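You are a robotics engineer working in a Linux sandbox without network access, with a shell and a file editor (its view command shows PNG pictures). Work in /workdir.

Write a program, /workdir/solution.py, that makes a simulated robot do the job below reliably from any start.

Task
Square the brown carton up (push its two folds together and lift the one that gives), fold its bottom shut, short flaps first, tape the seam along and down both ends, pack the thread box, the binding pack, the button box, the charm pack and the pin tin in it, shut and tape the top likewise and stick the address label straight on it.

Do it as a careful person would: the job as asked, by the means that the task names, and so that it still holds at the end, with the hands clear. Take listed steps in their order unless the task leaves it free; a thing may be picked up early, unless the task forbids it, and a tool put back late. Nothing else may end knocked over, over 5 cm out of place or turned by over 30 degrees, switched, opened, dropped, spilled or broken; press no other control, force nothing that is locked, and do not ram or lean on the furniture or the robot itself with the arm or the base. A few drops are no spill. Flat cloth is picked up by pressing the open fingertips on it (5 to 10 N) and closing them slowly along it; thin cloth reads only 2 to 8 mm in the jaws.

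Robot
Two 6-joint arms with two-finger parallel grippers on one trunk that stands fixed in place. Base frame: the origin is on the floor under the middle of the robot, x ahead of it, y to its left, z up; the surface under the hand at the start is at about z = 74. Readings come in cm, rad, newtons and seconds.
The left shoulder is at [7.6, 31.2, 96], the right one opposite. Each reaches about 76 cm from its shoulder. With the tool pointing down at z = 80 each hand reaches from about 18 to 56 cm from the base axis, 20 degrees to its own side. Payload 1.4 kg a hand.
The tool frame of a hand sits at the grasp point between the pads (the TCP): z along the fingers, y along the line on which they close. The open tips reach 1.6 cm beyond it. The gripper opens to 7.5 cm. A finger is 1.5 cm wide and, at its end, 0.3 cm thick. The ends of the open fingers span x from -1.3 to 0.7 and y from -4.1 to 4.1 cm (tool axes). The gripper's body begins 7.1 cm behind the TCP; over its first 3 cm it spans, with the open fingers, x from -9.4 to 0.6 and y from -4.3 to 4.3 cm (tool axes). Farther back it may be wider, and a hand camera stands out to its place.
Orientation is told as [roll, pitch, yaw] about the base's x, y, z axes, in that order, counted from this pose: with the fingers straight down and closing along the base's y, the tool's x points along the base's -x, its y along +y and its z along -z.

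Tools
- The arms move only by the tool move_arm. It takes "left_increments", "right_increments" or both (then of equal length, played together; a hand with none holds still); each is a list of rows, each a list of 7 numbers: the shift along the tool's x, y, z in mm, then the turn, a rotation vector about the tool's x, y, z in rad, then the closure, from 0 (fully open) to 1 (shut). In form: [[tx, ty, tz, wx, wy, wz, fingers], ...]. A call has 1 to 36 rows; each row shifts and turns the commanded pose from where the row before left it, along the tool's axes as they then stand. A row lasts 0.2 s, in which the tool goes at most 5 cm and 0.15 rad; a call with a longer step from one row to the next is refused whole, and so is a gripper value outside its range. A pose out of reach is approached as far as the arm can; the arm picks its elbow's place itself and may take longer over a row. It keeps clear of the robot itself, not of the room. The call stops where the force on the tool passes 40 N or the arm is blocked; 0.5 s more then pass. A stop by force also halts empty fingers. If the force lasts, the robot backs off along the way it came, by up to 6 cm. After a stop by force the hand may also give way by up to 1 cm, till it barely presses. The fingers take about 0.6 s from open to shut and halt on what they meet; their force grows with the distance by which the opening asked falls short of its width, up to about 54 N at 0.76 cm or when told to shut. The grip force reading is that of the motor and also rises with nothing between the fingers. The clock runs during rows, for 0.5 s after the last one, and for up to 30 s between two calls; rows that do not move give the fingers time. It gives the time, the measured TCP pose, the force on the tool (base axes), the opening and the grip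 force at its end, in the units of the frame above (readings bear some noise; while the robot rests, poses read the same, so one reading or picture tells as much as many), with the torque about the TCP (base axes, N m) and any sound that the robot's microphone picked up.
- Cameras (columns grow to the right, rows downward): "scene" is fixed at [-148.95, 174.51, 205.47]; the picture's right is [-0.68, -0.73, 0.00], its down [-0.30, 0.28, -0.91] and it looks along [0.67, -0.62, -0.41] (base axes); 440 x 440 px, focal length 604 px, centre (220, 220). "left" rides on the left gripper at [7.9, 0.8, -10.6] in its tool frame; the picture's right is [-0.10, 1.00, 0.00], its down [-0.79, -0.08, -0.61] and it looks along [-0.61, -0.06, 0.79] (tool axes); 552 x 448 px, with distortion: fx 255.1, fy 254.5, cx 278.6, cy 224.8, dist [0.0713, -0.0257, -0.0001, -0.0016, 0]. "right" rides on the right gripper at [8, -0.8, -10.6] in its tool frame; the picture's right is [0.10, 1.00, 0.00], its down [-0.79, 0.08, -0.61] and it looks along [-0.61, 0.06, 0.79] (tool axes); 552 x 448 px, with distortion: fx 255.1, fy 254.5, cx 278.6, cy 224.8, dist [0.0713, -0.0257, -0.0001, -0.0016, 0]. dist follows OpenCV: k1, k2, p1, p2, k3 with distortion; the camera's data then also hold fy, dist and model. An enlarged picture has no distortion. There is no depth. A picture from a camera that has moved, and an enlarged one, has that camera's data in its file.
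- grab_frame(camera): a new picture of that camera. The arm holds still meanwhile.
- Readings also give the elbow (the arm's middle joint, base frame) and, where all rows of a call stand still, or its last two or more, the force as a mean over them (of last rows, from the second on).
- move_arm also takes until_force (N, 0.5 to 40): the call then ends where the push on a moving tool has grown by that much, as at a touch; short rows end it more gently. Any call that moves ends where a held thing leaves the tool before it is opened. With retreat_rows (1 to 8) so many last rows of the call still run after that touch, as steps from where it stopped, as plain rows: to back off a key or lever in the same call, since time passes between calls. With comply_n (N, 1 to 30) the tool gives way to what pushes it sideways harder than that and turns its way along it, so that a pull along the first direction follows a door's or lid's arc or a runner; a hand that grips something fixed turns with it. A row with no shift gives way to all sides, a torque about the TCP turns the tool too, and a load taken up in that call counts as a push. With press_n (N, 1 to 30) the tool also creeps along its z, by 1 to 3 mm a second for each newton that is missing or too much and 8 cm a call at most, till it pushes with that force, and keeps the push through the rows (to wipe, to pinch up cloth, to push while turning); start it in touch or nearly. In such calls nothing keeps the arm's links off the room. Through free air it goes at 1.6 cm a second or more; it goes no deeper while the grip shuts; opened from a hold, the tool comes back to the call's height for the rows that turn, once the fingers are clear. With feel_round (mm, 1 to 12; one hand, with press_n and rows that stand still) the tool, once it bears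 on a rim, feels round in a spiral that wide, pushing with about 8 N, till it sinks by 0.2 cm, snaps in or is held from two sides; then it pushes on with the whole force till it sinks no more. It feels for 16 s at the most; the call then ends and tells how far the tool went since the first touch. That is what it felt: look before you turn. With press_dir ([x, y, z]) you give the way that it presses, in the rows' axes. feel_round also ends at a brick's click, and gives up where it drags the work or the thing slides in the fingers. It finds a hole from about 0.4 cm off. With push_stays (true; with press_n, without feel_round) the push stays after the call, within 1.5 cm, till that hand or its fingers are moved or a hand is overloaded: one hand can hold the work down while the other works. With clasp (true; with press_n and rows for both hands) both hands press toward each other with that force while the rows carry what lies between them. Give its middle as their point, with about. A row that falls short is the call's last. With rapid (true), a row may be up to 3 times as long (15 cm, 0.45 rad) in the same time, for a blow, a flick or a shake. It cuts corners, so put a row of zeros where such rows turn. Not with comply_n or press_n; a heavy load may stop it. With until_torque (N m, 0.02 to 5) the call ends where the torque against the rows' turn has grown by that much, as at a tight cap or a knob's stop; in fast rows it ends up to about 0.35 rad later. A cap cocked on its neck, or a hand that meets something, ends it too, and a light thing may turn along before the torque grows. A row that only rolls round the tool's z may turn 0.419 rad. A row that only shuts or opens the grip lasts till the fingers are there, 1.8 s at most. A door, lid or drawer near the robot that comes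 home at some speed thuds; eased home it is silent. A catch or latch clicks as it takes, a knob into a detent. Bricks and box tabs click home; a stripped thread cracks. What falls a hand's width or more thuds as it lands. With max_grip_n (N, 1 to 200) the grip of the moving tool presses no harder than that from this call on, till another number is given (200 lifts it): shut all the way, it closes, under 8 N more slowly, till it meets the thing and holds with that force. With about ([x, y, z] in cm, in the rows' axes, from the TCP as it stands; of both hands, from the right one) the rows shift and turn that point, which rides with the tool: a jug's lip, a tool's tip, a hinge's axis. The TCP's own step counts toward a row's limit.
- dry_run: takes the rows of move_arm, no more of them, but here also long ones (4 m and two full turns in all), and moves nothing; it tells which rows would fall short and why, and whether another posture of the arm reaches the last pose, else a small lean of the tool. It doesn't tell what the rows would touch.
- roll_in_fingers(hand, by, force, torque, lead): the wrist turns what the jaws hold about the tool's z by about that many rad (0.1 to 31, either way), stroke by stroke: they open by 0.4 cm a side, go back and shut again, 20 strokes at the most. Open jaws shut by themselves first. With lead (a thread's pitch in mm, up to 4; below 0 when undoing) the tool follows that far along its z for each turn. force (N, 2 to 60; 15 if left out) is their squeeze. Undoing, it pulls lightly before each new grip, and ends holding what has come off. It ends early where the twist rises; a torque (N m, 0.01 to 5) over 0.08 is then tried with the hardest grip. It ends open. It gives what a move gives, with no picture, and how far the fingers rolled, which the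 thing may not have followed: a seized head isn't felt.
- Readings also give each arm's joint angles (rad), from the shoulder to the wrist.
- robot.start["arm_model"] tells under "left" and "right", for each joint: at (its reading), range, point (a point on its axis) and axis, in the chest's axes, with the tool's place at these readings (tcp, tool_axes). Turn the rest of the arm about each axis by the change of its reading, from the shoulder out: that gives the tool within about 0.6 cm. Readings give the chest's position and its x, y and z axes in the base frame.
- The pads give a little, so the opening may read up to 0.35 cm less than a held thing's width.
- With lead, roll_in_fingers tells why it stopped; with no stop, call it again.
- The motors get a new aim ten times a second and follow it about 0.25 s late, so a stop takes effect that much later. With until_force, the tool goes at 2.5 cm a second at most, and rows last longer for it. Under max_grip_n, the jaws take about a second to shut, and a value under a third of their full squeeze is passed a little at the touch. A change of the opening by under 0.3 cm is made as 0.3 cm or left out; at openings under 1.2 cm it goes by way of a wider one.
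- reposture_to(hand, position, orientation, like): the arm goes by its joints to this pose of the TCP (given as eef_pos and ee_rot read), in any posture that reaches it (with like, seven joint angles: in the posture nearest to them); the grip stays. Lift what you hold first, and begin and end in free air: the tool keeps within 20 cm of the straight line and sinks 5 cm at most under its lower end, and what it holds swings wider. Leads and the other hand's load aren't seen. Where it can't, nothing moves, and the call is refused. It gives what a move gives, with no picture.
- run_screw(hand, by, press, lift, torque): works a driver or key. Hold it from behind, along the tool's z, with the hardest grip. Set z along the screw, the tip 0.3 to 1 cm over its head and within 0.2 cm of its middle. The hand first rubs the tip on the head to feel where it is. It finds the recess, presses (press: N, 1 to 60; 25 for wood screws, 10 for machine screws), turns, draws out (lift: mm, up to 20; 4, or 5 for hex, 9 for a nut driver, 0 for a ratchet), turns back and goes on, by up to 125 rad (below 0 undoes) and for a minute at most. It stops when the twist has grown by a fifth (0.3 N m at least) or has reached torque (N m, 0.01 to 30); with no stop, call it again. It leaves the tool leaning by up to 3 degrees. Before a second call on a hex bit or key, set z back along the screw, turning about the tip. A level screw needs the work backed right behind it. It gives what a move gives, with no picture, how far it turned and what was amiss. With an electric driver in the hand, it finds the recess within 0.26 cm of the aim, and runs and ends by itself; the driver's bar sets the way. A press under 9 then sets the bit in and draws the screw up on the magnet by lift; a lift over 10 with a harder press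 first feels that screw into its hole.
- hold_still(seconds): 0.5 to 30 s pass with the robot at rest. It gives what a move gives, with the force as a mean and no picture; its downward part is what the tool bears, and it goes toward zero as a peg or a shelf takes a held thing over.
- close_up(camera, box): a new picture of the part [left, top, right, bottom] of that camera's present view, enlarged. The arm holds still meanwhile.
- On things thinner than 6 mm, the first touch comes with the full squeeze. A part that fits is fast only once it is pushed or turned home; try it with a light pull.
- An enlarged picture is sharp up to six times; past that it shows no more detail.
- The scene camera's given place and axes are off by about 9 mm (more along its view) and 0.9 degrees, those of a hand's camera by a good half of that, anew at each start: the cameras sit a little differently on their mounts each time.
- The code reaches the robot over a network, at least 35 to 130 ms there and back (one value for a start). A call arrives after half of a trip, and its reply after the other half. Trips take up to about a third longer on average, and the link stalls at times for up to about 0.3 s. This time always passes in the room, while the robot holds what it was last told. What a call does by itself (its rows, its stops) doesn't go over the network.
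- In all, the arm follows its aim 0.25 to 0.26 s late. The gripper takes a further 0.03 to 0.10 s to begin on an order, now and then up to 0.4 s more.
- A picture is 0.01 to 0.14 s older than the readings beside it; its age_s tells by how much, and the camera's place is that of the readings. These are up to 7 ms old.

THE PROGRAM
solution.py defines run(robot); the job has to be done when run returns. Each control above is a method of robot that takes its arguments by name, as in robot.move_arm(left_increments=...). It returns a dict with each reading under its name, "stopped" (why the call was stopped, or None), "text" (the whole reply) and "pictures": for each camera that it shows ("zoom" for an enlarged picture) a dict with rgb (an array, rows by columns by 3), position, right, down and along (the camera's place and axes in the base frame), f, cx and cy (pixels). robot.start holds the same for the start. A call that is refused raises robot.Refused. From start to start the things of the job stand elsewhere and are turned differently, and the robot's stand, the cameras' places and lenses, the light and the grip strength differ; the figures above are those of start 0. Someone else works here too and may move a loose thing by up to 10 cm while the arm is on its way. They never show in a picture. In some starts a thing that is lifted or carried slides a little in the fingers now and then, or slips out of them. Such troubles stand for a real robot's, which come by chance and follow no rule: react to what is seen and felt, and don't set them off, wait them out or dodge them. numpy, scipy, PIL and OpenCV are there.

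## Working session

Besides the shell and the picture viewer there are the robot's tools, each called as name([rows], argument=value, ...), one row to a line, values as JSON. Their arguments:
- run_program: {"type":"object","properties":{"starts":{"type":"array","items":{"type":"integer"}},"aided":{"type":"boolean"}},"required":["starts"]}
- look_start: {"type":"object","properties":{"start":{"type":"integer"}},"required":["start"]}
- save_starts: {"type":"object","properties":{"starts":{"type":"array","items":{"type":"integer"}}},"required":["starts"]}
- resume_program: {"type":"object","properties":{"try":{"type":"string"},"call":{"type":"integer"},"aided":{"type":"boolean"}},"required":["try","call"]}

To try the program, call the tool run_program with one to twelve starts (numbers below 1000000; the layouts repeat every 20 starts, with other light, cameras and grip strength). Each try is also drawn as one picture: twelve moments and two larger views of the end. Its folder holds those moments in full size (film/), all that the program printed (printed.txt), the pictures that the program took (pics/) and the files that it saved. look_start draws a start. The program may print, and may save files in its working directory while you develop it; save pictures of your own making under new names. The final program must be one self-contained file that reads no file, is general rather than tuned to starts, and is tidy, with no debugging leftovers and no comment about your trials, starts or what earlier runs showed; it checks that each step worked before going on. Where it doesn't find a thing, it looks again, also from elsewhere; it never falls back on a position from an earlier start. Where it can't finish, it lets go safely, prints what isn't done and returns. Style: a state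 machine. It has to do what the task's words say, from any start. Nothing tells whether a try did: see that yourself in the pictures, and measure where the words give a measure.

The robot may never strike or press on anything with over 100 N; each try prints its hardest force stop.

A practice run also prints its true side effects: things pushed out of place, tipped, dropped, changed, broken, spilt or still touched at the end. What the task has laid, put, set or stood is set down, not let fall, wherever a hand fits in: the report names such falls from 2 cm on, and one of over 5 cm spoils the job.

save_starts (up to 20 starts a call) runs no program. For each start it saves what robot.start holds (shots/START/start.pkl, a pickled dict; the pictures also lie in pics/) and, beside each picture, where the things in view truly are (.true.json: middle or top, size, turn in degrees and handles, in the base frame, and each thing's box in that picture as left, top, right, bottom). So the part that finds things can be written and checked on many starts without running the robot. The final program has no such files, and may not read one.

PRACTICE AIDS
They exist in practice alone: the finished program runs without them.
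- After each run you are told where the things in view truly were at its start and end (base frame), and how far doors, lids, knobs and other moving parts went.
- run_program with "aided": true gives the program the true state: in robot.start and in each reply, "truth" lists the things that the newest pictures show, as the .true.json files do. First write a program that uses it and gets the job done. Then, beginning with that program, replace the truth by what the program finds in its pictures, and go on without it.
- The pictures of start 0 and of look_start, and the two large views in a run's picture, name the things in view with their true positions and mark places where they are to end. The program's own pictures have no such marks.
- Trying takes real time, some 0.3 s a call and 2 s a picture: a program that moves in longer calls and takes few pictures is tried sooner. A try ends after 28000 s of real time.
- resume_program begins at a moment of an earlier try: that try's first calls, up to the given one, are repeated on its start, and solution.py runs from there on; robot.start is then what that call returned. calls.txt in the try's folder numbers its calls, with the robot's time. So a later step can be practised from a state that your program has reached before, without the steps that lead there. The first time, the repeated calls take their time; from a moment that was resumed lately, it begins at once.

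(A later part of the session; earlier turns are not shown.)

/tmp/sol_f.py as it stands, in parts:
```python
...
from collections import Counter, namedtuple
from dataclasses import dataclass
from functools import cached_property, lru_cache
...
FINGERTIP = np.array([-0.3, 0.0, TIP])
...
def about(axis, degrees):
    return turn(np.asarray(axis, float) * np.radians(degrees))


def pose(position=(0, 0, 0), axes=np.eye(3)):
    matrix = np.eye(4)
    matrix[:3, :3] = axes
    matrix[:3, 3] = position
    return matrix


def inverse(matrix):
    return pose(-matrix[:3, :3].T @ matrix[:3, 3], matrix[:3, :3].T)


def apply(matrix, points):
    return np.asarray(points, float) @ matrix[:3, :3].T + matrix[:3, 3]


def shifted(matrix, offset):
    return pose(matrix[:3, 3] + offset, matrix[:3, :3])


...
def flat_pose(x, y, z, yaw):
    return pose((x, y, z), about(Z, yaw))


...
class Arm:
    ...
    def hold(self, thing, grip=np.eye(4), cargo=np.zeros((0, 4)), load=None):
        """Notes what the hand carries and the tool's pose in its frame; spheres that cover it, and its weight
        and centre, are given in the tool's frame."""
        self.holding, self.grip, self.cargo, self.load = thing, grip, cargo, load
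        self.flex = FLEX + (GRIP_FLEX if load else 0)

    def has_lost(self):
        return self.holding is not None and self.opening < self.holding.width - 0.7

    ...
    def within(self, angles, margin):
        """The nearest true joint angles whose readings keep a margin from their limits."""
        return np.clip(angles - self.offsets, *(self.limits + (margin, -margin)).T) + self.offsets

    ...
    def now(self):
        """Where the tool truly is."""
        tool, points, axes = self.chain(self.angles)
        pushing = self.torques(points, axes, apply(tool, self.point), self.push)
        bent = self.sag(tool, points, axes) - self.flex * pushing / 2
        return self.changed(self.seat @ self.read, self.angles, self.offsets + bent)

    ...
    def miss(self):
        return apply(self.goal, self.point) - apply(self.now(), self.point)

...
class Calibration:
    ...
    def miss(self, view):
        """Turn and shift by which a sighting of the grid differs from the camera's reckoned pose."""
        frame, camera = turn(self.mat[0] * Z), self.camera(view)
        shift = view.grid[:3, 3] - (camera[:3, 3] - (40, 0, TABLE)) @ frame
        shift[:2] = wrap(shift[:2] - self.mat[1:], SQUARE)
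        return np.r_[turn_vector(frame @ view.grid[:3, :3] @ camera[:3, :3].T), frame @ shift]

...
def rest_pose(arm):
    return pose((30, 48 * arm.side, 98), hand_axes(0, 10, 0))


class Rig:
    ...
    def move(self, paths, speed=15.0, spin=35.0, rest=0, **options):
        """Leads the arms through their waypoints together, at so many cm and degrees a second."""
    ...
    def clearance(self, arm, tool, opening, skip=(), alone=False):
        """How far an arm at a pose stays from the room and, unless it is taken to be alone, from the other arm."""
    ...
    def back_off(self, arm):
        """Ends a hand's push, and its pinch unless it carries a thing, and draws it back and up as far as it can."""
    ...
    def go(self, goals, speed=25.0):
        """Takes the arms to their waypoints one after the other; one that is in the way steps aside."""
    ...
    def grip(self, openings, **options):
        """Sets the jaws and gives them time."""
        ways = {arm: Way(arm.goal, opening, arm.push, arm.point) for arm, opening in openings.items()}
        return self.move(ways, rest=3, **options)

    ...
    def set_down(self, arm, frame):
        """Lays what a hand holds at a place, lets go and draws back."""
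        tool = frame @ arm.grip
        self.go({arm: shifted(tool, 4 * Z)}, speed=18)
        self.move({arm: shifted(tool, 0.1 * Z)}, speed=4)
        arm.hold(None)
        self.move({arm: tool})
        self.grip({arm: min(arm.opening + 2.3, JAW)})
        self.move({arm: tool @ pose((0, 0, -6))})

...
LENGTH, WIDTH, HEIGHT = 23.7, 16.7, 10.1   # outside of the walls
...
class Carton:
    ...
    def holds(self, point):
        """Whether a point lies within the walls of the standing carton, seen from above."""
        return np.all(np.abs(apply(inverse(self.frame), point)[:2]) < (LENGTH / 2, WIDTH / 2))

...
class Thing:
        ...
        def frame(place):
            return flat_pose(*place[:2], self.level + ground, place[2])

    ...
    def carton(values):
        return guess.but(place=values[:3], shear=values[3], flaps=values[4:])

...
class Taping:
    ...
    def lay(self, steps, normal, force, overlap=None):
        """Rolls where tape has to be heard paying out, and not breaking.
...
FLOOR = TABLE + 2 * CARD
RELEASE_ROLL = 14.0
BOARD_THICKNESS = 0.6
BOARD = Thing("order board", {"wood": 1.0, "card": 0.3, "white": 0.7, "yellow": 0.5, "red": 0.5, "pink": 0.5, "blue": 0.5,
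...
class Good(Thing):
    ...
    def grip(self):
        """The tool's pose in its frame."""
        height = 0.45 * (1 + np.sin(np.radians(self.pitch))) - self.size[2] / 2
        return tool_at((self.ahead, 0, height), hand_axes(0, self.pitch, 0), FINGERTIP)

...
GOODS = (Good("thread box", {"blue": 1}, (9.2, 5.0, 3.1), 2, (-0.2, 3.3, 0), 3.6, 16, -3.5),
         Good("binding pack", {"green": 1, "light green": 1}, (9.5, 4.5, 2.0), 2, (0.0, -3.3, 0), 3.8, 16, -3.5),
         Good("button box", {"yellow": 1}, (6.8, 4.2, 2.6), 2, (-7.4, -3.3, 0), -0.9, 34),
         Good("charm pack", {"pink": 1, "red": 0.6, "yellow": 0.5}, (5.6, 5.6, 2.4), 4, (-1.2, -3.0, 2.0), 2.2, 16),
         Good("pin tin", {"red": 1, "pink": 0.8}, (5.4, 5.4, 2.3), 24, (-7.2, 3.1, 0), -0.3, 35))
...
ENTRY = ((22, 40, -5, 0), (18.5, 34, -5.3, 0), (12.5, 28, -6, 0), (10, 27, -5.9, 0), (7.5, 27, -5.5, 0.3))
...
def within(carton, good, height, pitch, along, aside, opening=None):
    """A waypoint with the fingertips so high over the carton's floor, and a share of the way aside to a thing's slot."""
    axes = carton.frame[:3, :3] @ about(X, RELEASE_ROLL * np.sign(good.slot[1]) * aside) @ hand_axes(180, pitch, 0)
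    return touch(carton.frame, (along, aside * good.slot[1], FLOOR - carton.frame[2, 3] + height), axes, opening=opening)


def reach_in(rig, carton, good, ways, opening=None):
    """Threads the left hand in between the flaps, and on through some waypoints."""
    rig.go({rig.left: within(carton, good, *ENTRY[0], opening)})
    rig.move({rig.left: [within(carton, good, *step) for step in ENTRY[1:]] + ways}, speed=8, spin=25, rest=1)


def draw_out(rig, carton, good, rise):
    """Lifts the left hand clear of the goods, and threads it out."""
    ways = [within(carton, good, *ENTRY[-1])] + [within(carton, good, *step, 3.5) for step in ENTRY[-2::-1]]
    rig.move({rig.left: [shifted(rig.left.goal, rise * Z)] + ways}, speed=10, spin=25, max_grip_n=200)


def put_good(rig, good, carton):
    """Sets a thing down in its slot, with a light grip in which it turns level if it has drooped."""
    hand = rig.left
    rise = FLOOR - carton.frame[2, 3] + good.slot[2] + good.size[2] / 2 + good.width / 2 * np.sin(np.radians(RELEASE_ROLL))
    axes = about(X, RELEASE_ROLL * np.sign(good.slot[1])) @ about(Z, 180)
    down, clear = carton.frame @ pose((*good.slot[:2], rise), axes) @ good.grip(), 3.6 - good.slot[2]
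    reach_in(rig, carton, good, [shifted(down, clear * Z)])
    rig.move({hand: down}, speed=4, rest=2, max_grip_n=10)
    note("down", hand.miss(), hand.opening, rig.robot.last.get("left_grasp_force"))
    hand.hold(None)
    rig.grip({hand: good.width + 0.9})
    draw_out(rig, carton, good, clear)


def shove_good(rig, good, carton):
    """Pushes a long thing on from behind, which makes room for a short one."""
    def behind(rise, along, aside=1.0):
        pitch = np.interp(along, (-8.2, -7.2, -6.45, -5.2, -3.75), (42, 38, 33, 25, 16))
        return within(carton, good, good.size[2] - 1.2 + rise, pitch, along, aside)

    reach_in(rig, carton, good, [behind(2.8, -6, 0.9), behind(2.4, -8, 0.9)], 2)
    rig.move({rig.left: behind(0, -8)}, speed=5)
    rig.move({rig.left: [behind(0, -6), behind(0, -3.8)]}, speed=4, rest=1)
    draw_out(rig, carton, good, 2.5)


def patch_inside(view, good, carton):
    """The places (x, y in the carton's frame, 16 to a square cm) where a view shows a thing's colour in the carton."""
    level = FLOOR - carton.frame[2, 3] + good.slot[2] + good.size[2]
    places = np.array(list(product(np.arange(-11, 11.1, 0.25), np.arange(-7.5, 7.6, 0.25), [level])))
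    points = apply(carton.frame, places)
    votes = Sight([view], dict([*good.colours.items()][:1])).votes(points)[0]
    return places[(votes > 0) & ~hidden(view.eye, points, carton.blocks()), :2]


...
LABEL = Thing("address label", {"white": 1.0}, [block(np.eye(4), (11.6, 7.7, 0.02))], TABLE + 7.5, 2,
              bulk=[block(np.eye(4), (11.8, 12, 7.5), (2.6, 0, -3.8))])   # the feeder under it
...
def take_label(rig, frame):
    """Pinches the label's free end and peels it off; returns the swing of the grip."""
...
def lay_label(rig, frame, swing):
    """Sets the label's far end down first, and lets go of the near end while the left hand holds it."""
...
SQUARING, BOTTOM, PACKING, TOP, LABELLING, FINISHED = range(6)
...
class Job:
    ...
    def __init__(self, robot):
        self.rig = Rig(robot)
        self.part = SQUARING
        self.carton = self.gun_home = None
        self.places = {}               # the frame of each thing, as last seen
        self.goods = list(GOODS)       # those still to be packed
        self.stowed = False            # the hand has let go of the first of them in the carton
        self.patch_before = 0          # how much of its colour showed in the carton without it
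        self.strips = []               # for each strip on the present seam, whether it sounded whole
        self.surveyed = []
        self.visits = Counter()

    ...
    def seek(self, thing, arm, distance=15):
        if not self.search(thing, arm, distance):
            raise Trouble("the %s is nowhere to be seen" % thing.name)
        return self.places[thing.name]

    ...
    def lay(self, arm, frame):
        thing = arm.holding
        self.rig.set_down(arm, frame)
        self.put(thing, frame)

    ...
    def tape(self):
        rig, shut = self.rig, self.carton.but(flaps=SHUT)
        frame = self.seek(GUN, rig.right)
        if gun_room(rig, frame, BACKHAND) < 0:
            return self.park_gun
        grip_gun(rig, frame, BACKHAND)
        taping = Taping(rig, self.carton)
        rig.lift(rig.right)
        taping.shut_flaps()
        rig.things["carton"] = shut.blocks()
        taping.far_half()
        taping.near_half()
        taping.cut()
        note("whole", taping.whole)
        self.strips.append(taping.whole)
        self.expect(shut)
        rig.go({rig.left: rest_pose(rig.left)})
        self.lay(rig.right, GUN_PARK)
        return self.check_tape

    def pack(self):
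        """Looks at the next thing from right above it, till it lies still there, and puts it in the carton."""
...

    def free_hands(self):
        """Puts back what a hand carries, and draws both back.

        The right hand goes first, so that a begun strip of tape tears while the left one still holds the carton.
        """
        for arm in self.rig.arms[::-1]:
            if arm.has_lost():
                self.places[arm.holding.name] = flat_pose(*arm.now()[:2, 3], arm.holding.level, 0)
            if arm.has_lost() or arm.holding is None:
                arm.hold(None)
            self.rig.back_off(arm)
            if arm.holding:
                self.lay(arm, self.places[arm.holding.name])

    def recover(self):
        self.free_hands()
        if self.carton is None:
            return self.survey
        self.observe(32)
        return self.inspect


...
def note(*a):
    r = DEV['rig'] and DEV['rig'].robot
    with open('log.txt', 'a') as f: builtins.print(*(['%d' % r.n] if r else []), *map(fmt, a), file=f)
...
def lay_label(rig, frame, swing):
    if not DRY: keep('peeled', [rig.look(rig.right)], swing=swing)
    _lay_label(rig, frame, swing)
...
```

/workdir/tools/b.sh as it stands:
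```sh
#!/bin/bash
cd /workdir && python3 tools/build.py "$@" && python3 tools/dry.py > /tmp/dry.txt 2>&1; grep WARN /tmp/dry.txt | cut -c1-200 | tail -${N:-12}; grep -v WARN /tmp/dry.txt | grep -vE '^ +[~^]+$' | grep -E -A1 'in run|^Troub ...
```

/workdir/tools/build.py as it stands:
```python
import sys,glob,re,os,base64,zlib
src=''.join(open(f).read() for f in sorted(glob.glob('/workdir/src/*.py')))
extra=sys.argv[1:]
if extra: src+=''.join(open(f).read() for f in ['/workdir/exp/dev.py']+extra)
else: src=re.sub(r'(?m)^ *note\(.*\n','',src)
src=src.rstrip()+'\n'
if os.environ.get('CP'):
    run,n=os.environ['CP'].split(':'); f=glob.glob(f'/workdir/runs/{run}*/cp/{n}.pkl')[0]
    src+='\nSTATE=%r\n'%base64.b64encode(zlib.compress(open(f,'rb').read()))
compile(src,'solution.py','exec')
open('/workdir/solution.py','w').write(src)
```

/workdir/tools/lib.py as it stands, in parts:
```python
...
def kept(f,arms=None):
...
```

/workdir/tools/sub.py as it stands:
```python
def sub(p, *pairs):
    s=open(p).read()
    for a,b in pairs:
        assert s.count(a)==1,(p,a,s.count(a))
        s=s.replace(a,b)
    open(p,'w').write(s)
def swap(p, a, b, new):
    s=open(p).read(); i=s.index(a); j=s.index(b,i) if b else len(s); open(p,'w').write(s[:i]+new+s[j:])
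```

```bash
cd /workdir && for k in 6 9 11 12; do echo == $k; grep -B7 -m1 'no free way' /tmp/dry$k/log.txt | cut -c1-200; done; grep -n "" /tmp/sol_f.py | sed -n '1712,1730p' | head -0
```

```text
== 6
382    patch thread box 6.25 0.00 -5.00
382 STATE 2 5 shove 1
387 PRINT Trouble in shove: fault at draw_out:1770.
387 STATE 2 5 recover 4
390    no way left 2.1s from ({'carton': 0.7, 'room': 2.1}, 17.3) to ({}, 17.2)
391    no way left 2.1s from ({'carton': 0.7, 'room': 2.1}, 14.1) to ({}, 15.2)
392    no way left 2.0s from ({'carton': 0.7, 'room': 2.1}, 30.2) to ({}, 36.1)
392 PRINT Trouble in recover: no free way for the left hand.
== 9
771 drag (0 0) 1.50
782 STATE 4 0 inspect 3
786 STATE 4 0 stick_label 1
794 label 0 0.00
795 PRINT Trouble in stick_label: fault at lay_label:1855.
795 STATE 4 0 recover 2
797    no way right 0.0s from ({}, 21.8) to ({'address label': -3.0}, 51.1)
797 PRINT Trouble in recover: no free way for the right hand.
== 11
331 thread box 5.00
335 down (0 0 0) 5.00 0
335 PRINT Trouble in pack: fault at grip:850.
335 STATE 2 5 recover 1
339    no way left 2.0s from ({'carton': 0.7}, 31.4) to ({}, 35.0)
340    no way left 2.1s from ({'carton': 0.7}, 13.5) to ({}, 14.1)
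341    no way left 2.0s from ({'carton': 0.7}, 29.6) to ({}, 34.9)
341 PRINT Trouble in recover: no free way for the left hand.
== 12
275 thread box 5.00
280 down (0 0 0) 5.00 0
281 PRINT Trouble in pack: fault at draw_out:1770.
281 STATE 2 5 recover 1
284    no way left 1.9s from ({'carton': 0.3, 'room': 0.9}, 32.2) to ({}, 34.5)
285    no way left 1.9s from ({'carton': 0.3, 'room': 0.9}, 14.3) to ({}, 13.9)
286    no way left 1.9s from ({'carton': 0.3, 'room': 0.9}, 30.1) to ({}, 34.5)
286 PRINT Trouble in recover: no free way for the left hand.
```

```bash
cd /workdir && cat > /tmp/p.py <<'EOF'
exec(open('/workdir/tools/sub.py').read())
p='/workdir/src/64_pack.py'
swap(p,'def reach_in(','def patch_inside','''@contextmanager
def reaching_in(rig, carton, good, ways, opening=None):
    """Threads the left hand in between the flaps and on through some waypoints; afterwards, come what may, out again."""
    hand = rig.left
    rig.go({hand: within(carton, good, *ENTRY[0], opening)})
    try:
        rig.move({hand: [within(carton, good, *step) for step in ENTRY[1:]] + ways}, speed=8, spin=25, rest=1)
        yield
    finally:
        height = apply(hand.goal, FINGERTIP)[2] - FLOOR
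        out = [within(carton, good, *step, None if hand.holding or step is ENTRY[-1] else 3.5)
               for step in ENTRY[::-1] if step[0] > height]
        rig.move({hand: [shifted(hand.goal, max(OVER_GOODS - height, 0) * Z)] + out}, speed=10, spin=25, max_grip_n=30)


def put_good(rig, good, carton):
    """Sets a thing down in its slot, with a light grip in which it turns level if it has drooped."""
    hand = rig.left
    rise = FLOOR - carton.frame[2, 3] + good.slot[2] + good.size[2] / 2 + good.width / 2 * np.sin(np.radians(RELEASE_ROLL))
    axes = about(X, RELEASE_ROLL * np.sign(good.slot[1])) @ about(Z, 180)
    down = carton.frame @ pose((*good.slot[:2], rise), axes) @ good.grip()
    with reaching_in(rig, carton, good, [shifted(down, (3.6 - good.slot[2]) * Z)]):
        rig.move({hand: down}, speed=4, rest=2, max_grip_n=10)
        note("down", hand.miss(), hand.opening)
        hand.hold(None)
        rig.grip({hand: good.width + 0.9})


def shove_good(rig, good, carton):
    """Pushes a long thing on from behind, which makes room for a short one."""
    def behind(rise, along, aside=1.0):
        pitch = np.interp(along, (-8.2, -7.2, -6.45, -5.2, -3.75), (42, 38, 33, 25, 16))
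        return within(carton, good, good.size[2] - 1.2 + rise, pitch, along, aside)

    with reaching_in(rig, carton, good, [behind(2.8, -6, 0.9), behind(2.4, -8, 0.9)], 2):
        rig.move({rig.left: behind(0, -8)}, speed=5)
        rig.move({rig.left: [behind(0, -6), behind(0, -3.8)]}, speed=4, rest=1)


''')
sub(p,('RELEASE_ROLL = 14.0\n','OVER_GOODS = 4.8   # height over the floor at which the fingertips clear what is packed\nRELEASE_ROLL = 14.0\n'))
sub('/workdir/src/10_base.py',('from dataclasses','from contextlib import contextmanager\nfrom dataclasses'))
p='/workdir/src/90_job.py'
sub(p,('''        rig.go({rig.left: rest_pose(rig.left)})
        swing = take_label(rig, self.seek(LABEL, rig.right, 13))
        lay_label(rig, frame, swing)
''','''        rig.go({rig.left: rest_pose(rig.left)})
        if rig.right.holding is None:
            self.swing = take_label(rig, self.seek(LABEL, rig.right, 13))
        lay_label(rig, frame, self.swing)
'''),
('self.carton = self.gun_home = None','self.carton = self.gun_home = self.swing = None'),
('''    def free_hands(self):
        """Puts back what a hand carries, and draws both back.
''','''    def free_hands(self, kept=None):
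        """Draws both hands back, and puts back what they carry unless it is to be kept.
'''),
('''            if arm.holding:
                self.lay(''','''            if arm.holding not in (None, kept):
                self.lay('''),
('''        self.free_hands()
        if self.carton''','''        self.free_hands(kept=LABEL)
        if self.carton'''),
('''arm.holding.level, 0)
''','''arm.holding.level, 0)
                self.stowed = arm.holding in GOODS and self.carton.holds(arm.now()[:3, 3])
'''))
sub('/workdir/src/40_rig.py',('''        self.go({arm: shifted(tool, 4 * Z)}, speed=18)
''','''        above = shifted(tool, 4 * Z), shifted(tool, 9 * Z)
        self.go({arm: max(above, key=lambda at: min(self.clearance(arm, at, arm.opening, alone=True), 0))}, speed=18)
'''))
EOF
python3 /tmp/p.py; tools/b.sh exp/truth.py && cp solution.py /tmp/sol_f.py; export OMP_NUM_THREADS=1; cat > tools/faults.sh <<'EOF'
cd /workdir; export OMP_NUM_THREADS=1
for k in "$@"; do echo $k; done | xargs -P 2 -I{} sh -c 'SRC=/tmp/sol_f.py FAULT={} timeout 500 python3 tools/dry.py > /tmp/fault_{}.txt 2>&1'; for k in "$@"; do echo "== $k: $(grep -c 'fault at' /tmp/fault_$k.txt)"; grep -v 'fault at' /tmp/fault_$k.txt | sort | uniq -c | cut -c1-200; done
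EOF
chmod +x tools/faults.sh; tools/faults.sh 5 6 9 10 11 12
```

```text
WARN [('square', 2125), ('square_up', 1293)] {'left pin tin': 0.1}
WARN [('square', 2125), ('square_up', 1296)] {'left pin tin': 0.1}
WARN [('square', 2125), ('square_up', 1297)] {'left pin tin': 0.1}
WARN [('press_label', 2436), ('press_label', 1874)] {'left eased6': 0.6}
WARN [('press_label', 1876), ('lift_off', 1223)] {'left eased6': 0.6}
dry ok, t=1176
== 5: 24
      1 dry ok, t=1768
== 6: 14
      1 Not done: pack it; shut and tape its top; stick the label on.
     16 Trouble in recover: no free way for the left hand.
      1 Trouble in rest: no free way for the left hand.
      1 dry ok, t=1115
== 9: 20
      1 dry ok, t=1924
== 10: 19
      1 dry ok, t=1961
== 11: 17
      1 dry ok, t=1927
== 12: 5
      1 Not done: pack it; shut and tape its top; stick the label on.
     13 Trouble in recover: no free way for the left hand.
      1 Trouble in rest: no free way for the left hand.
      1 dry ok, t=901
```

```bash
cd /workdir && cat > /tmp/p.py <<'EOF'
exec(open('/workdir/tools/sub.py').read())
p='/workdir/src/64_pack.py'
swap(p,'@contextmanager','def patch_inside','''def reach_in(rig, carton, good, ways, opening=None):
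    """Threads the left hand in between the flaps, and on through some waypoints."""
    rig.go({rig.left: within(carton, good, *ENTRY[0], opening)})
    rig.move({rig.left: [within(carton, good, *step) for step in ENTRY[1:]] + ways}, speed=8, spin=25, rest=1)


def draw_out(rig, carton, good):
    """Lifts the left hand clear of the goods, and threads it out from there."""
    hand = rig.left
    height = apply(hand.goal, FINGERTIP)[2] - FLOOR
    ways = [within(carton, good, *step, None if hand.holding or step is ENTRY[-1] else 3.5)
            for step in ENTRY[::-1] if step[0] > height]
    rig.move({hand: [shifted(hand.goal, max(OVER_GOODS - height, 0) * Z)] + ways}, speed=10, spin=25, max_grip_n=30)


def put_good(rig, good, carton):
    """Sets a thing down in its slot, with a light grip in which it turns level if it has drooped."""
    hand = rig.left
    rise = FLOOR - carton.frame[2, 3] + good.slot[2] + good.size[2] / 2 + good.width / 2 * np.sin(np.radians(RELEASE_ROLL))
    axes = about(X, RELEASE_ROLL * np.sign(good.slot[1])) @ about(Z, 180)
    down = carton.frame @ pose((*good.slot[:2], rise), axes) @ good.grip()
    reach_in(rig, carton, good, [shifted(down, (3.6 - good.slot[2]) * Z)])
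    rig.move({hand: down}, speed=4, rest=2, max_grip_n=10)
    note("down", hand.miss(), hand.opening)
    hand.hold(None)
    rig.grip({hand: good.width + 0.9})
    draw_out(rig, carton, good)


def shove_good(rig, good, carton):
    """Pushes a long thing on from behind, which makes room for a short one."""
    def behind(rise, along, aside=1.0):
        pitch = np.interp(along, (-8.2, -7.2, -6.45, -5.2, -3.75), (42, 38, 33, 25, 16))
        return within(carton, good, good.size[2] - 1.2 + rise, pitch, along, aside)

    reach_in(rig, carton, good, [behind(2.8, -6, 0.9), behind(2.4, -8, 0.9)], 2)
    rig.move({rig.left: behind(0, -8)}, speed=5)
    rig.move({rig.left: [behind(0, -6), behind(0, -3.8)]}, speed=4, rest=1)
    draw_out(rig, carton, good)


''')
sub('/workdir/src/10_base.py',('from contextlib import contextmanager\n',''))
sub('/workdir/src/50_carton.py',('''        """Whether a point lies within the walls of the standing carton, seen from above."""
        return np.all(np.abs(apply(inverse(self.frame), point)[:2]) < (LENGTH / 2, WIDTH / 2))''',
'''        """Whether a point lies well within the walls, or a little above them."""
        return np.all(np.abs(apply(inverse(self.frame), point)) < (LENGTH / 2 - 1.5, WIDTH / 2 - 1.5, 9))'''))
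p='/workdir/src/90_job.py'
swap(p,'        for arm in self.rig.arms[::-1]:','    def recover','''        for arm in self.rig.arms[::-1]:
            inside = self.part == PACKING and self.carton.holds(apply(arm.now(), FINGERTIP))
            if arm.has_lost():
                self.places[arm.holding.name], self.stowed = flat_pose(*arm.now()[:2, 3], arm.holding.level, 0), inside
            if arm.has_lost() or arm.holding is None:
                arm.hold(None)
            if inside:
                draw_out(self.rig, self.carton, self.goods[0])
            self.rig.back_off(arm)
            if arm.holding not in (None, kept):
                self.lay(arm, self.places[arm.holding.name])

''')
EOF
python3 /tmp/p.py; tools/b.sh exp/truth.py && cp solution.py /tmp/sol_f.py; tools/faults.sh 3 4 6 8 11 12
```

```text
WARN [('square', 2126), ('square_up', 1292)] {'left pin tin': 0.1}
WARN [('square', 2126), ('square_up', 1295)] {'left pin tin': 0.1}
WARN [('square', 2126), ('square_up', 1296)] {'left pin tin': 0.1}
WARN [('press_label', 2439), ('press_label', 1875)] {'left eased6': 0.6}
WARN [('press_label', 1877), ('lift_off', 1222)] {'left eased6': 0.6}
dry ok, t=1176
== 3: 27
      1 dry ok, t=2052
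== 4: 27
      1 dry ok, t=2145
== 6: 24
      1 dry ok, t=1832
== 8: 22
      1 dry ok, t=1907
== 11: 17
      1 dry ok, t=1927
== 12: 13
      1 dry ok, t=1774
```

```bash
cd /workdir && grep -n -B12 -A6 'park_gun' runs/069_start14/log.txt | grep -v inspect | sed -n '12,50p' | cut -c1-190; cat src/62_gun.py
```

```text
12:34 PRINT Trouble in park_gun: an arm was stopped: stopped in row 6 (right hand): the held thing left the tool; the commanded pose is now the measured one.
13-34 STATE 0 5 recover 1
14-44 carton lying (39.87 -16.34 89.68) sh 88 fl (0 0 0 0) un (0 0 0 0) q 0.92 | err (0.04 0.11 -0.32) sh -0 (0 0 0 0) res 0.05
16-48 carton lying (39.86 -16.38 89.89) sh 88 fl (0 0 0 0) un (0 0 0 0) q 0.92 | err (0.03 0.08 -0.11) sh -0 (0 0 0 0) res 0.05
17-48 STATE 0 5 square 1
--
24-82 STATE 1 5 fold_short 1
26-104 carton stands (43.29 -9.88 145.3) sh 2 fl (90 90 -3 -1) un (0 0 0 0) q 0.89 | err (0.21 0.2 -0.43) sh 0 (-1 -1 -1 1) res 0.10
27-104 STATE 1 5 move_carton 1
28-104 shift left 3 (46.52 -2.11 98.2) (0.47 -0.33 -0.82)
30-118 carton stands (43.78 -9.28 148.8) sh 3 fl (90 90 -3 1) un (0 0 0 0) q 0.88 | err (0.13 0.24 -0.1) sh 1 (-1 -0 -2 2) res 0.10
31-118 STATE 1 5 fold_long 1
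33-151 carton stands (43.81 -9.55 148.1) sh 3 fl (90 90 50 53) un (0 0 0 0) q 0.86 | err (0.14 0.12 -0.34) sh 0 (-1 -1 -1 2) res 0.10
34-151 STATE 1 5 tape 1
35-153    find tape gun (45.97 -48.34 1.26) 116 0.79 0.90 -0.23  err (0.53 0.01 0 0.26) true (45.1 -48.4 76.9) 1.00 tilt 0
36:153 STATE 1 5 park_gun 1
37-155    find tape gun (45.69 -48.32 1.23) 117 0.75 0.87 -0.33  err (0.26 0.03 0 0.23)
38-159 tape gun 2.18
40-170 carton stands (43.81 -9.52 148.2) sh 3 fl (90 90 50 53) un (0 0 0 0) q 0.86 | err (0.14 0.15 -0.25) sh 1 (-1 -1 -1 2) res 0.10
41-170 STATE 1 5 tape 2
42-172    find tape gun (37.94 -54.89 40.57) 146 0.86 0.91 -0.18  err (0.11 0.07 0 0.57)


# ---------------------------------------------------------------- the tape gun

# Its frame lies in its middle, with x toward the roller and z up while it lies on its side.
ROLLER, ROLLER_RADIUS = np.array([14.15, -5.05, 0.0]), 1.2
BLADE = np.array([13.0, -2.6, 0.0])
GUN_LEVEL = TABLE + 2.9
GUN_WEIGHT, GUN_BALANCE = 4.3, np.array([2.5, 0.5, 0.0])
FOREHAND = pose((-5.6, -1.75, -0.2), hand_axes(0, 25, 0))     # the grip that reaches it where it is kept
BACKHAND = pose((-5.0, -1.75, -0.7), hand_axes(180, -6, 0))   # the grip that can tape
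GUN_PARK = flat_pose(38, -55, GUN_LEVEL, 40)                  # where both grips reach it
GUN_SPHERES = np.vstack(
    [beads((-14.3, -1.75, z), (-3, -1.75, z), 1.2, 6) for z in (-0.7, 0.7)]
    + [[(3.6 + 4.4 * np.cos(a), 0.9 + 4.4 * np.sin(a), z, 1.0) for a in np.arange(0, 6.28, 0.63)] for z in (-1.9, 1.9)]
    + [beads((-4, -2.7, -2.6), (11, -4.6, -2.6), 0.3, 6), beads(ROLLER - 1.7 * Z, ROLLER + 1.7 * Z, ROLLER_RADIUS, 3)])
GUN = Thing("tape gun", {"red": 1.0, "tape": 1.0}, level=GUN_LEVEL, turns=1, width=2.2,
            shape=[block(np.eye(4), (12.8, 1.85, 3), (-8.8, -1.75, 0)),
                   block(np.eye(4), (10.6, 10.6, 4.7), (3.6, 0.95, 0.2), 24)],
            bulk=[block(np.eye(4), (13, 2.2, 3.8), (-8.9, -1.75, 0)), block(np.eye(4), (10.7, 10.7, 5.8), (3.6, 0.9, 0)),
                  block(np.eye(4), (7, 5, 5.8), (12, -3.8, 0))])


def gun_over(carton, along, height, tilt):
    """The gun's pose with its roller in the plane of the seam and its handle raised by tilt degrees."""
    axes = about(Y, -tilt) @ np.array([-X, Z, Y]).T
    return carton @ tool_at((along, 0, height), axes, ROLLER)


def hold_gun(hand, grip):
    hand.hold(GUN, grip, carried(inverse(grip), GUN_SPHERES), (GUN_WEIGHT, apply(inverse(grip), GUN_BALANCE)))


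def gun_room(rig, frame, grip):
    """How much room the hand has to take the gun at a place or to lay it there; below 0 it cannot."""
    tools = [frame @ grip @ pose((0, 0, -back)) for back in (0, 6)] + [shifted(frame @ grip, 5 * Z)]
    return min(min(10 * rig.right.solve(tool)[1] - 0.3, rig.clearance(rig.right, tool, 4.5, (GUN.name,), True) + 0.5)
               for tool in tools)


def grip_gun(rig, frame, grip):
    hand, tool = rig.right, frame @ grip
    rig.go({hand: Way(tool @ pose((0, 0, -6)), 4.5)})
    rig.move({hand: tool}, speed=8)
    rig.seize(hand, GUN, 200)
    hold_gun(hand, grip)


def tape_shows(views, carton):
    """Whether a band that differs from the card beside it runs along the seam and down the near wall."""
    top, across = LONG_HINGE + CARD / 2, np.arange(-5.5, 5.6, 0.25)
    places = [(along, top, Z) for along in np.arange(-10.5, 11, 1.5)] + [(LENGTH / 2, top - down, X) for down in (1, 2.5, 4)]
    points = apply(carton.frame, [[(along, y, height) for y in across] for along, height, _ in places])
    normals = np.array([normal for _, _, normal in places]) @ carton.frame[:3, :3].T
    contrast = np.full(len(places), np.nan)
    for view in views:
        pixels = view.project(points)
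        tones = view.sample(view.tones, pixels) * (1, 1, 0.5)
        tones[view.sample(view.clear, pixels) < 0.99] = np.nan
        tones[(unit(view.eye - points[:, 0]) * normals).sum(1) < 0.2] = np.nan
        middle, *sides = (np.median(tones[:, band], axis=1) for band in (abs(across) < 1.6, across < -3.4, across > 3.4))
        contrast = np.fmax(contrast, np.fmin(*np.linalg.norm(middle - sides, axis=2)))
    note("   tape", *np.nan_to_num(100 * contrast, nan=-1).astype(int))
    return np.isnan(contrast).sum() < 6 and np.nanmin(contrast) > 0.035


class Taping:
    """One strip of tape: up the far wall, along the seam, and down the near wall.

    It begins while the gripped gun still lies on the table.
    """

    END, TOP = LENGTH / 2 + ROLLER_RADIUS, LID + ROLLER_RADIUS   # the roller's middle on a wall and on the flaps
    LEG = 5.5

    def __init__(self, rig, carton):
        self.rig, self.hand, self.frame = rig, rig.right, carton.frame
        self.extra = np.zeros(3)       # push that makes up for the drag, in the carton's axes
        self.rise = 0.0                # by how much the roller lies higher than the arm's readings tell
        self.at = None                 # the roller's last step: along the seam, height and tilt
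        self.whole = True              # no break has been heard
        self.gripped = self.seen = self.sight_gun(np.zeros(5))

    @staticmethod
    def slid(values):
        """The gun's change of pose if it shifts and turns between the pads."""
        return tool_at(BACKHAND[:3, 3] + values[:3], about(Y, values[3]) @ about(Z, values[4]), BACKHAND[:3, 3])

    def sight_gun(self, guess):
        view = self.rig.look(self.hand)
        frame = view.hand() @ inverse(BACKHAND)
        return Sight([view], GUN.colours).fit(lambda values: GUN.blocks(frame @ self.slid(values)), guess,
                                              (0.6, 0.1, 0.25, 8, 1.5), (0.5, 0.35, 0.25, 0.15, 0.1, 0.07, 0.05), True)

    def gun_has_slid(self):
        """Looks how the gun sits in the fingers, and allows for a change from now on."""
        self.seen = self.sight_gun(self.seen)
        grip = inverse(self.slid((self.seen - self.gripped) * (1, 0, 1, 1, 0))) @ BACKHAND
        change = np.linalg.norm(apply(inverse(grip), ROLLER) - apply(inverse(self.hand.grip), ROLLER))
        note("   slid", self.seen - self.gripped, change)
        if change > 0.6:
            hold_gun(self.hand, grip)
        return change > 0.6

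    def way(self, along, height, tilt, push=(0, 0, 0)):
        return Way(gun_over(self.frame, along, height - self.rise, tilt) @ self.hand.grip, None,
                   self.frame[:3, :3] @ push, apply(inverse(self.hand.grip), ROLLER))

    def roll(self, steps, normal=(0, 0, 0), force=0.0):
        """Leads the roller through steps while it presses along a normal, and never back; returns the sounds."""
        hand, axes, normal, sounds = self.hand, self.frame[:3, :3], np.asarray(normal, float), set()
        for step in steps:
            ahead = unit((step[0] - self.at[0], 0, step[1] - self.at[1]))
            if self.gun_has_slid():
                sounds |= heard(self.rig.move({hand: self.way(*step, -normal)}, speed=4, spin=20))
            for _ in range(3):
                sounds |= heard(self.rig.move({hand: self.way(*step, normal * force + self.extra)}, speed=4, spin=20))
                miss = hand.miss() @ axes
                miss -= normal * (normal @ miss)
                behind = miss @ ahead
                self.extra = self.extra + 0.7 * hand.effort(axes @ (miss - 0.5 * ahead * min(behind, 0))) @ axes
                self.extra /= max(1, np.linalg.norm(self.extra) / 6)
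                note("roll", step, apply(inverse(self.frame) @ hand.now(), hand.point), self.extra, hand.opening, np.degrees(np.arcsin(-(hand.now() @ inverse(hand.grip))[2, ::2])), *sounds)
                if np.linalg.norm(miss) > 3:
                    raise Trouble("the roller has left its way")
                if behind < 0.5:
                    break
            self.at = step
        return sounds

    def lay(self, steps, normal, force, overlap=None):
        """Rolls where tape has to be heard paying out, and not breaking.

        The step with the given index may run onto the strip of the carton's other end, which clicks as a break does.
        """
        sounds = [self.roll([step], normal, force) for step in steps]
        self.whole &= any("rip" in heard_there for heard_there in sounds)
        self.whole &= all("snap" not in heard_there or index == overlap for index, heard_there in enumerate(sounds))

    def shut_flaps(self):
        """The left hand's open fingers press both long flaps down."""
        hand, axes = self.rig.left, lean_axes(self.frame, 30, 0, 180)
        self.rig.go({hand: touch(self.frame, (6, 0, LID + 8), axes, opening=JAW)})
        steps = ((4, 0, JAW), (3, 8, 7), (1.5, 14, 6), (0.3, 20, 5))
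        self.rig.move({hand: [touch(self.frame, (6, 0, LID + rise), axes, -force * Z, opening)
                              for rise, force, opening in steps]}, speed=4, rest=1)
        note("shut", hand.miss())
        if hand.miss()[2] < -0.8:
            raise Trouble("the long flaps do not go down")

    def steady(self, point, lean):
        """One fingertip holds the carton; more force than this would drive it into the card."""
        hand, axes = self.rig.left, lean_axes(self.frame, *lean)
        lift_off(self.rig, [hand], self.frame[:3, :3] @ (1.5, -2, 3))
        self.rig.go({hand: touch(self.frame, (*point, LID + 3), axes, opening=0)})
        self.rig.move({hand: [touch(self.frame, (*point, LID + 0.4), axes, -force * Z) for force in (0, 13)]}, speed=4)

    def far_half(self):
        hand, end, top = self.hand, self.END, self.TOP
        start = (-end, LID - self.LEG, 96)
        self.rig.go({hand: self.way(-end - 2.5, *start[1:])}, speed=15)
        if self.gun_has_slid():
            self.rig.move({hand: self.way(-end - 2.5, *start[1:])}, speed=4)
        self.rig.move({hand: [self.way(*start), self.way(*start, 7 * X + 0.7 * Z)]}, speed=3, rest=3)
        self.at, self.extra = start, 1.5 * Z
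        self.lay([(-end, LID - depth, 96) for depth in (4, 2.5, 1.2)], X, 7, overlap=0)
        self.roll([(-end, LID - 0.9, 96)], X, 1)
        self.extra /= 2
        self.roll([(-end, top, 95), (-9.8, top, 92)])
        self.extra[2] = 0
        self.lay([(-9, top, 90), (-7, top, 88), (-4.5, top, 84)], -Z, 11)

    def near_half(self):
        end, top = self.END, self.TOP
        self.steady((1.8, -6.3), (16, -47, 173))
        self.extra = 1.3 * X
        self.lay([(-1.5, top, 76), (1.5, top, 68), (4.5, top, 59), (7.5, top, 51), (10.3, top, 45)], -Z, 9)
        self.steady((-2.5, -2.2), (22, -46, 179))
        self.extra /= 2
        self.roll([(11, top, 45)], -Z, 1)
        self.rise = np.clip(self.hand.miss()[2] - CARD / 2, 0, 0.8)
        self.roll([(end + 0.6, top - 0.2, 43), (end + 0.7, LID - 0.6, 41), (end + 0.4, LID - 1.8, 40)])
        self.extra = -0.5 * Z
        self.roll([(end - 0.2, LID - 2.0, 40)], -X, 3)
        self.extra[2] -= 1
        self.lay([(end, LID - depth, 40) for depth in (3.6, self.LEG)], -X, 6, overlap=1)

    def cut(self):
        """Tips the gun till its blade bites, and backs off."""
        hand = self.hand
        for tilt in range(47, 73, 5):
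            reach = max(ROLLER_RADIUS, -apply(gun_over(np.eye(4), 0, 0, tilt), BLADE)[0])
            way = self.way(LENGTH / 2 + reach, LID - self.LEG, tilt, self.extra - 6 * X)
            if "snap" in heard(self.rig.move({hand: way}, speed=3, spin=15)):
                break
        note("cut", tilt)
        self.rig.move({hand: self.way(self.END + 4, LID - 5, 58)}, speed=3)
        lift_off(self.rig, [self.rig.left], (0, 2, 3))
```

```bash
cd /workdir && tools/b.sh exp/truth.py | tail -1
```

```text
dry ok, t=1176
```

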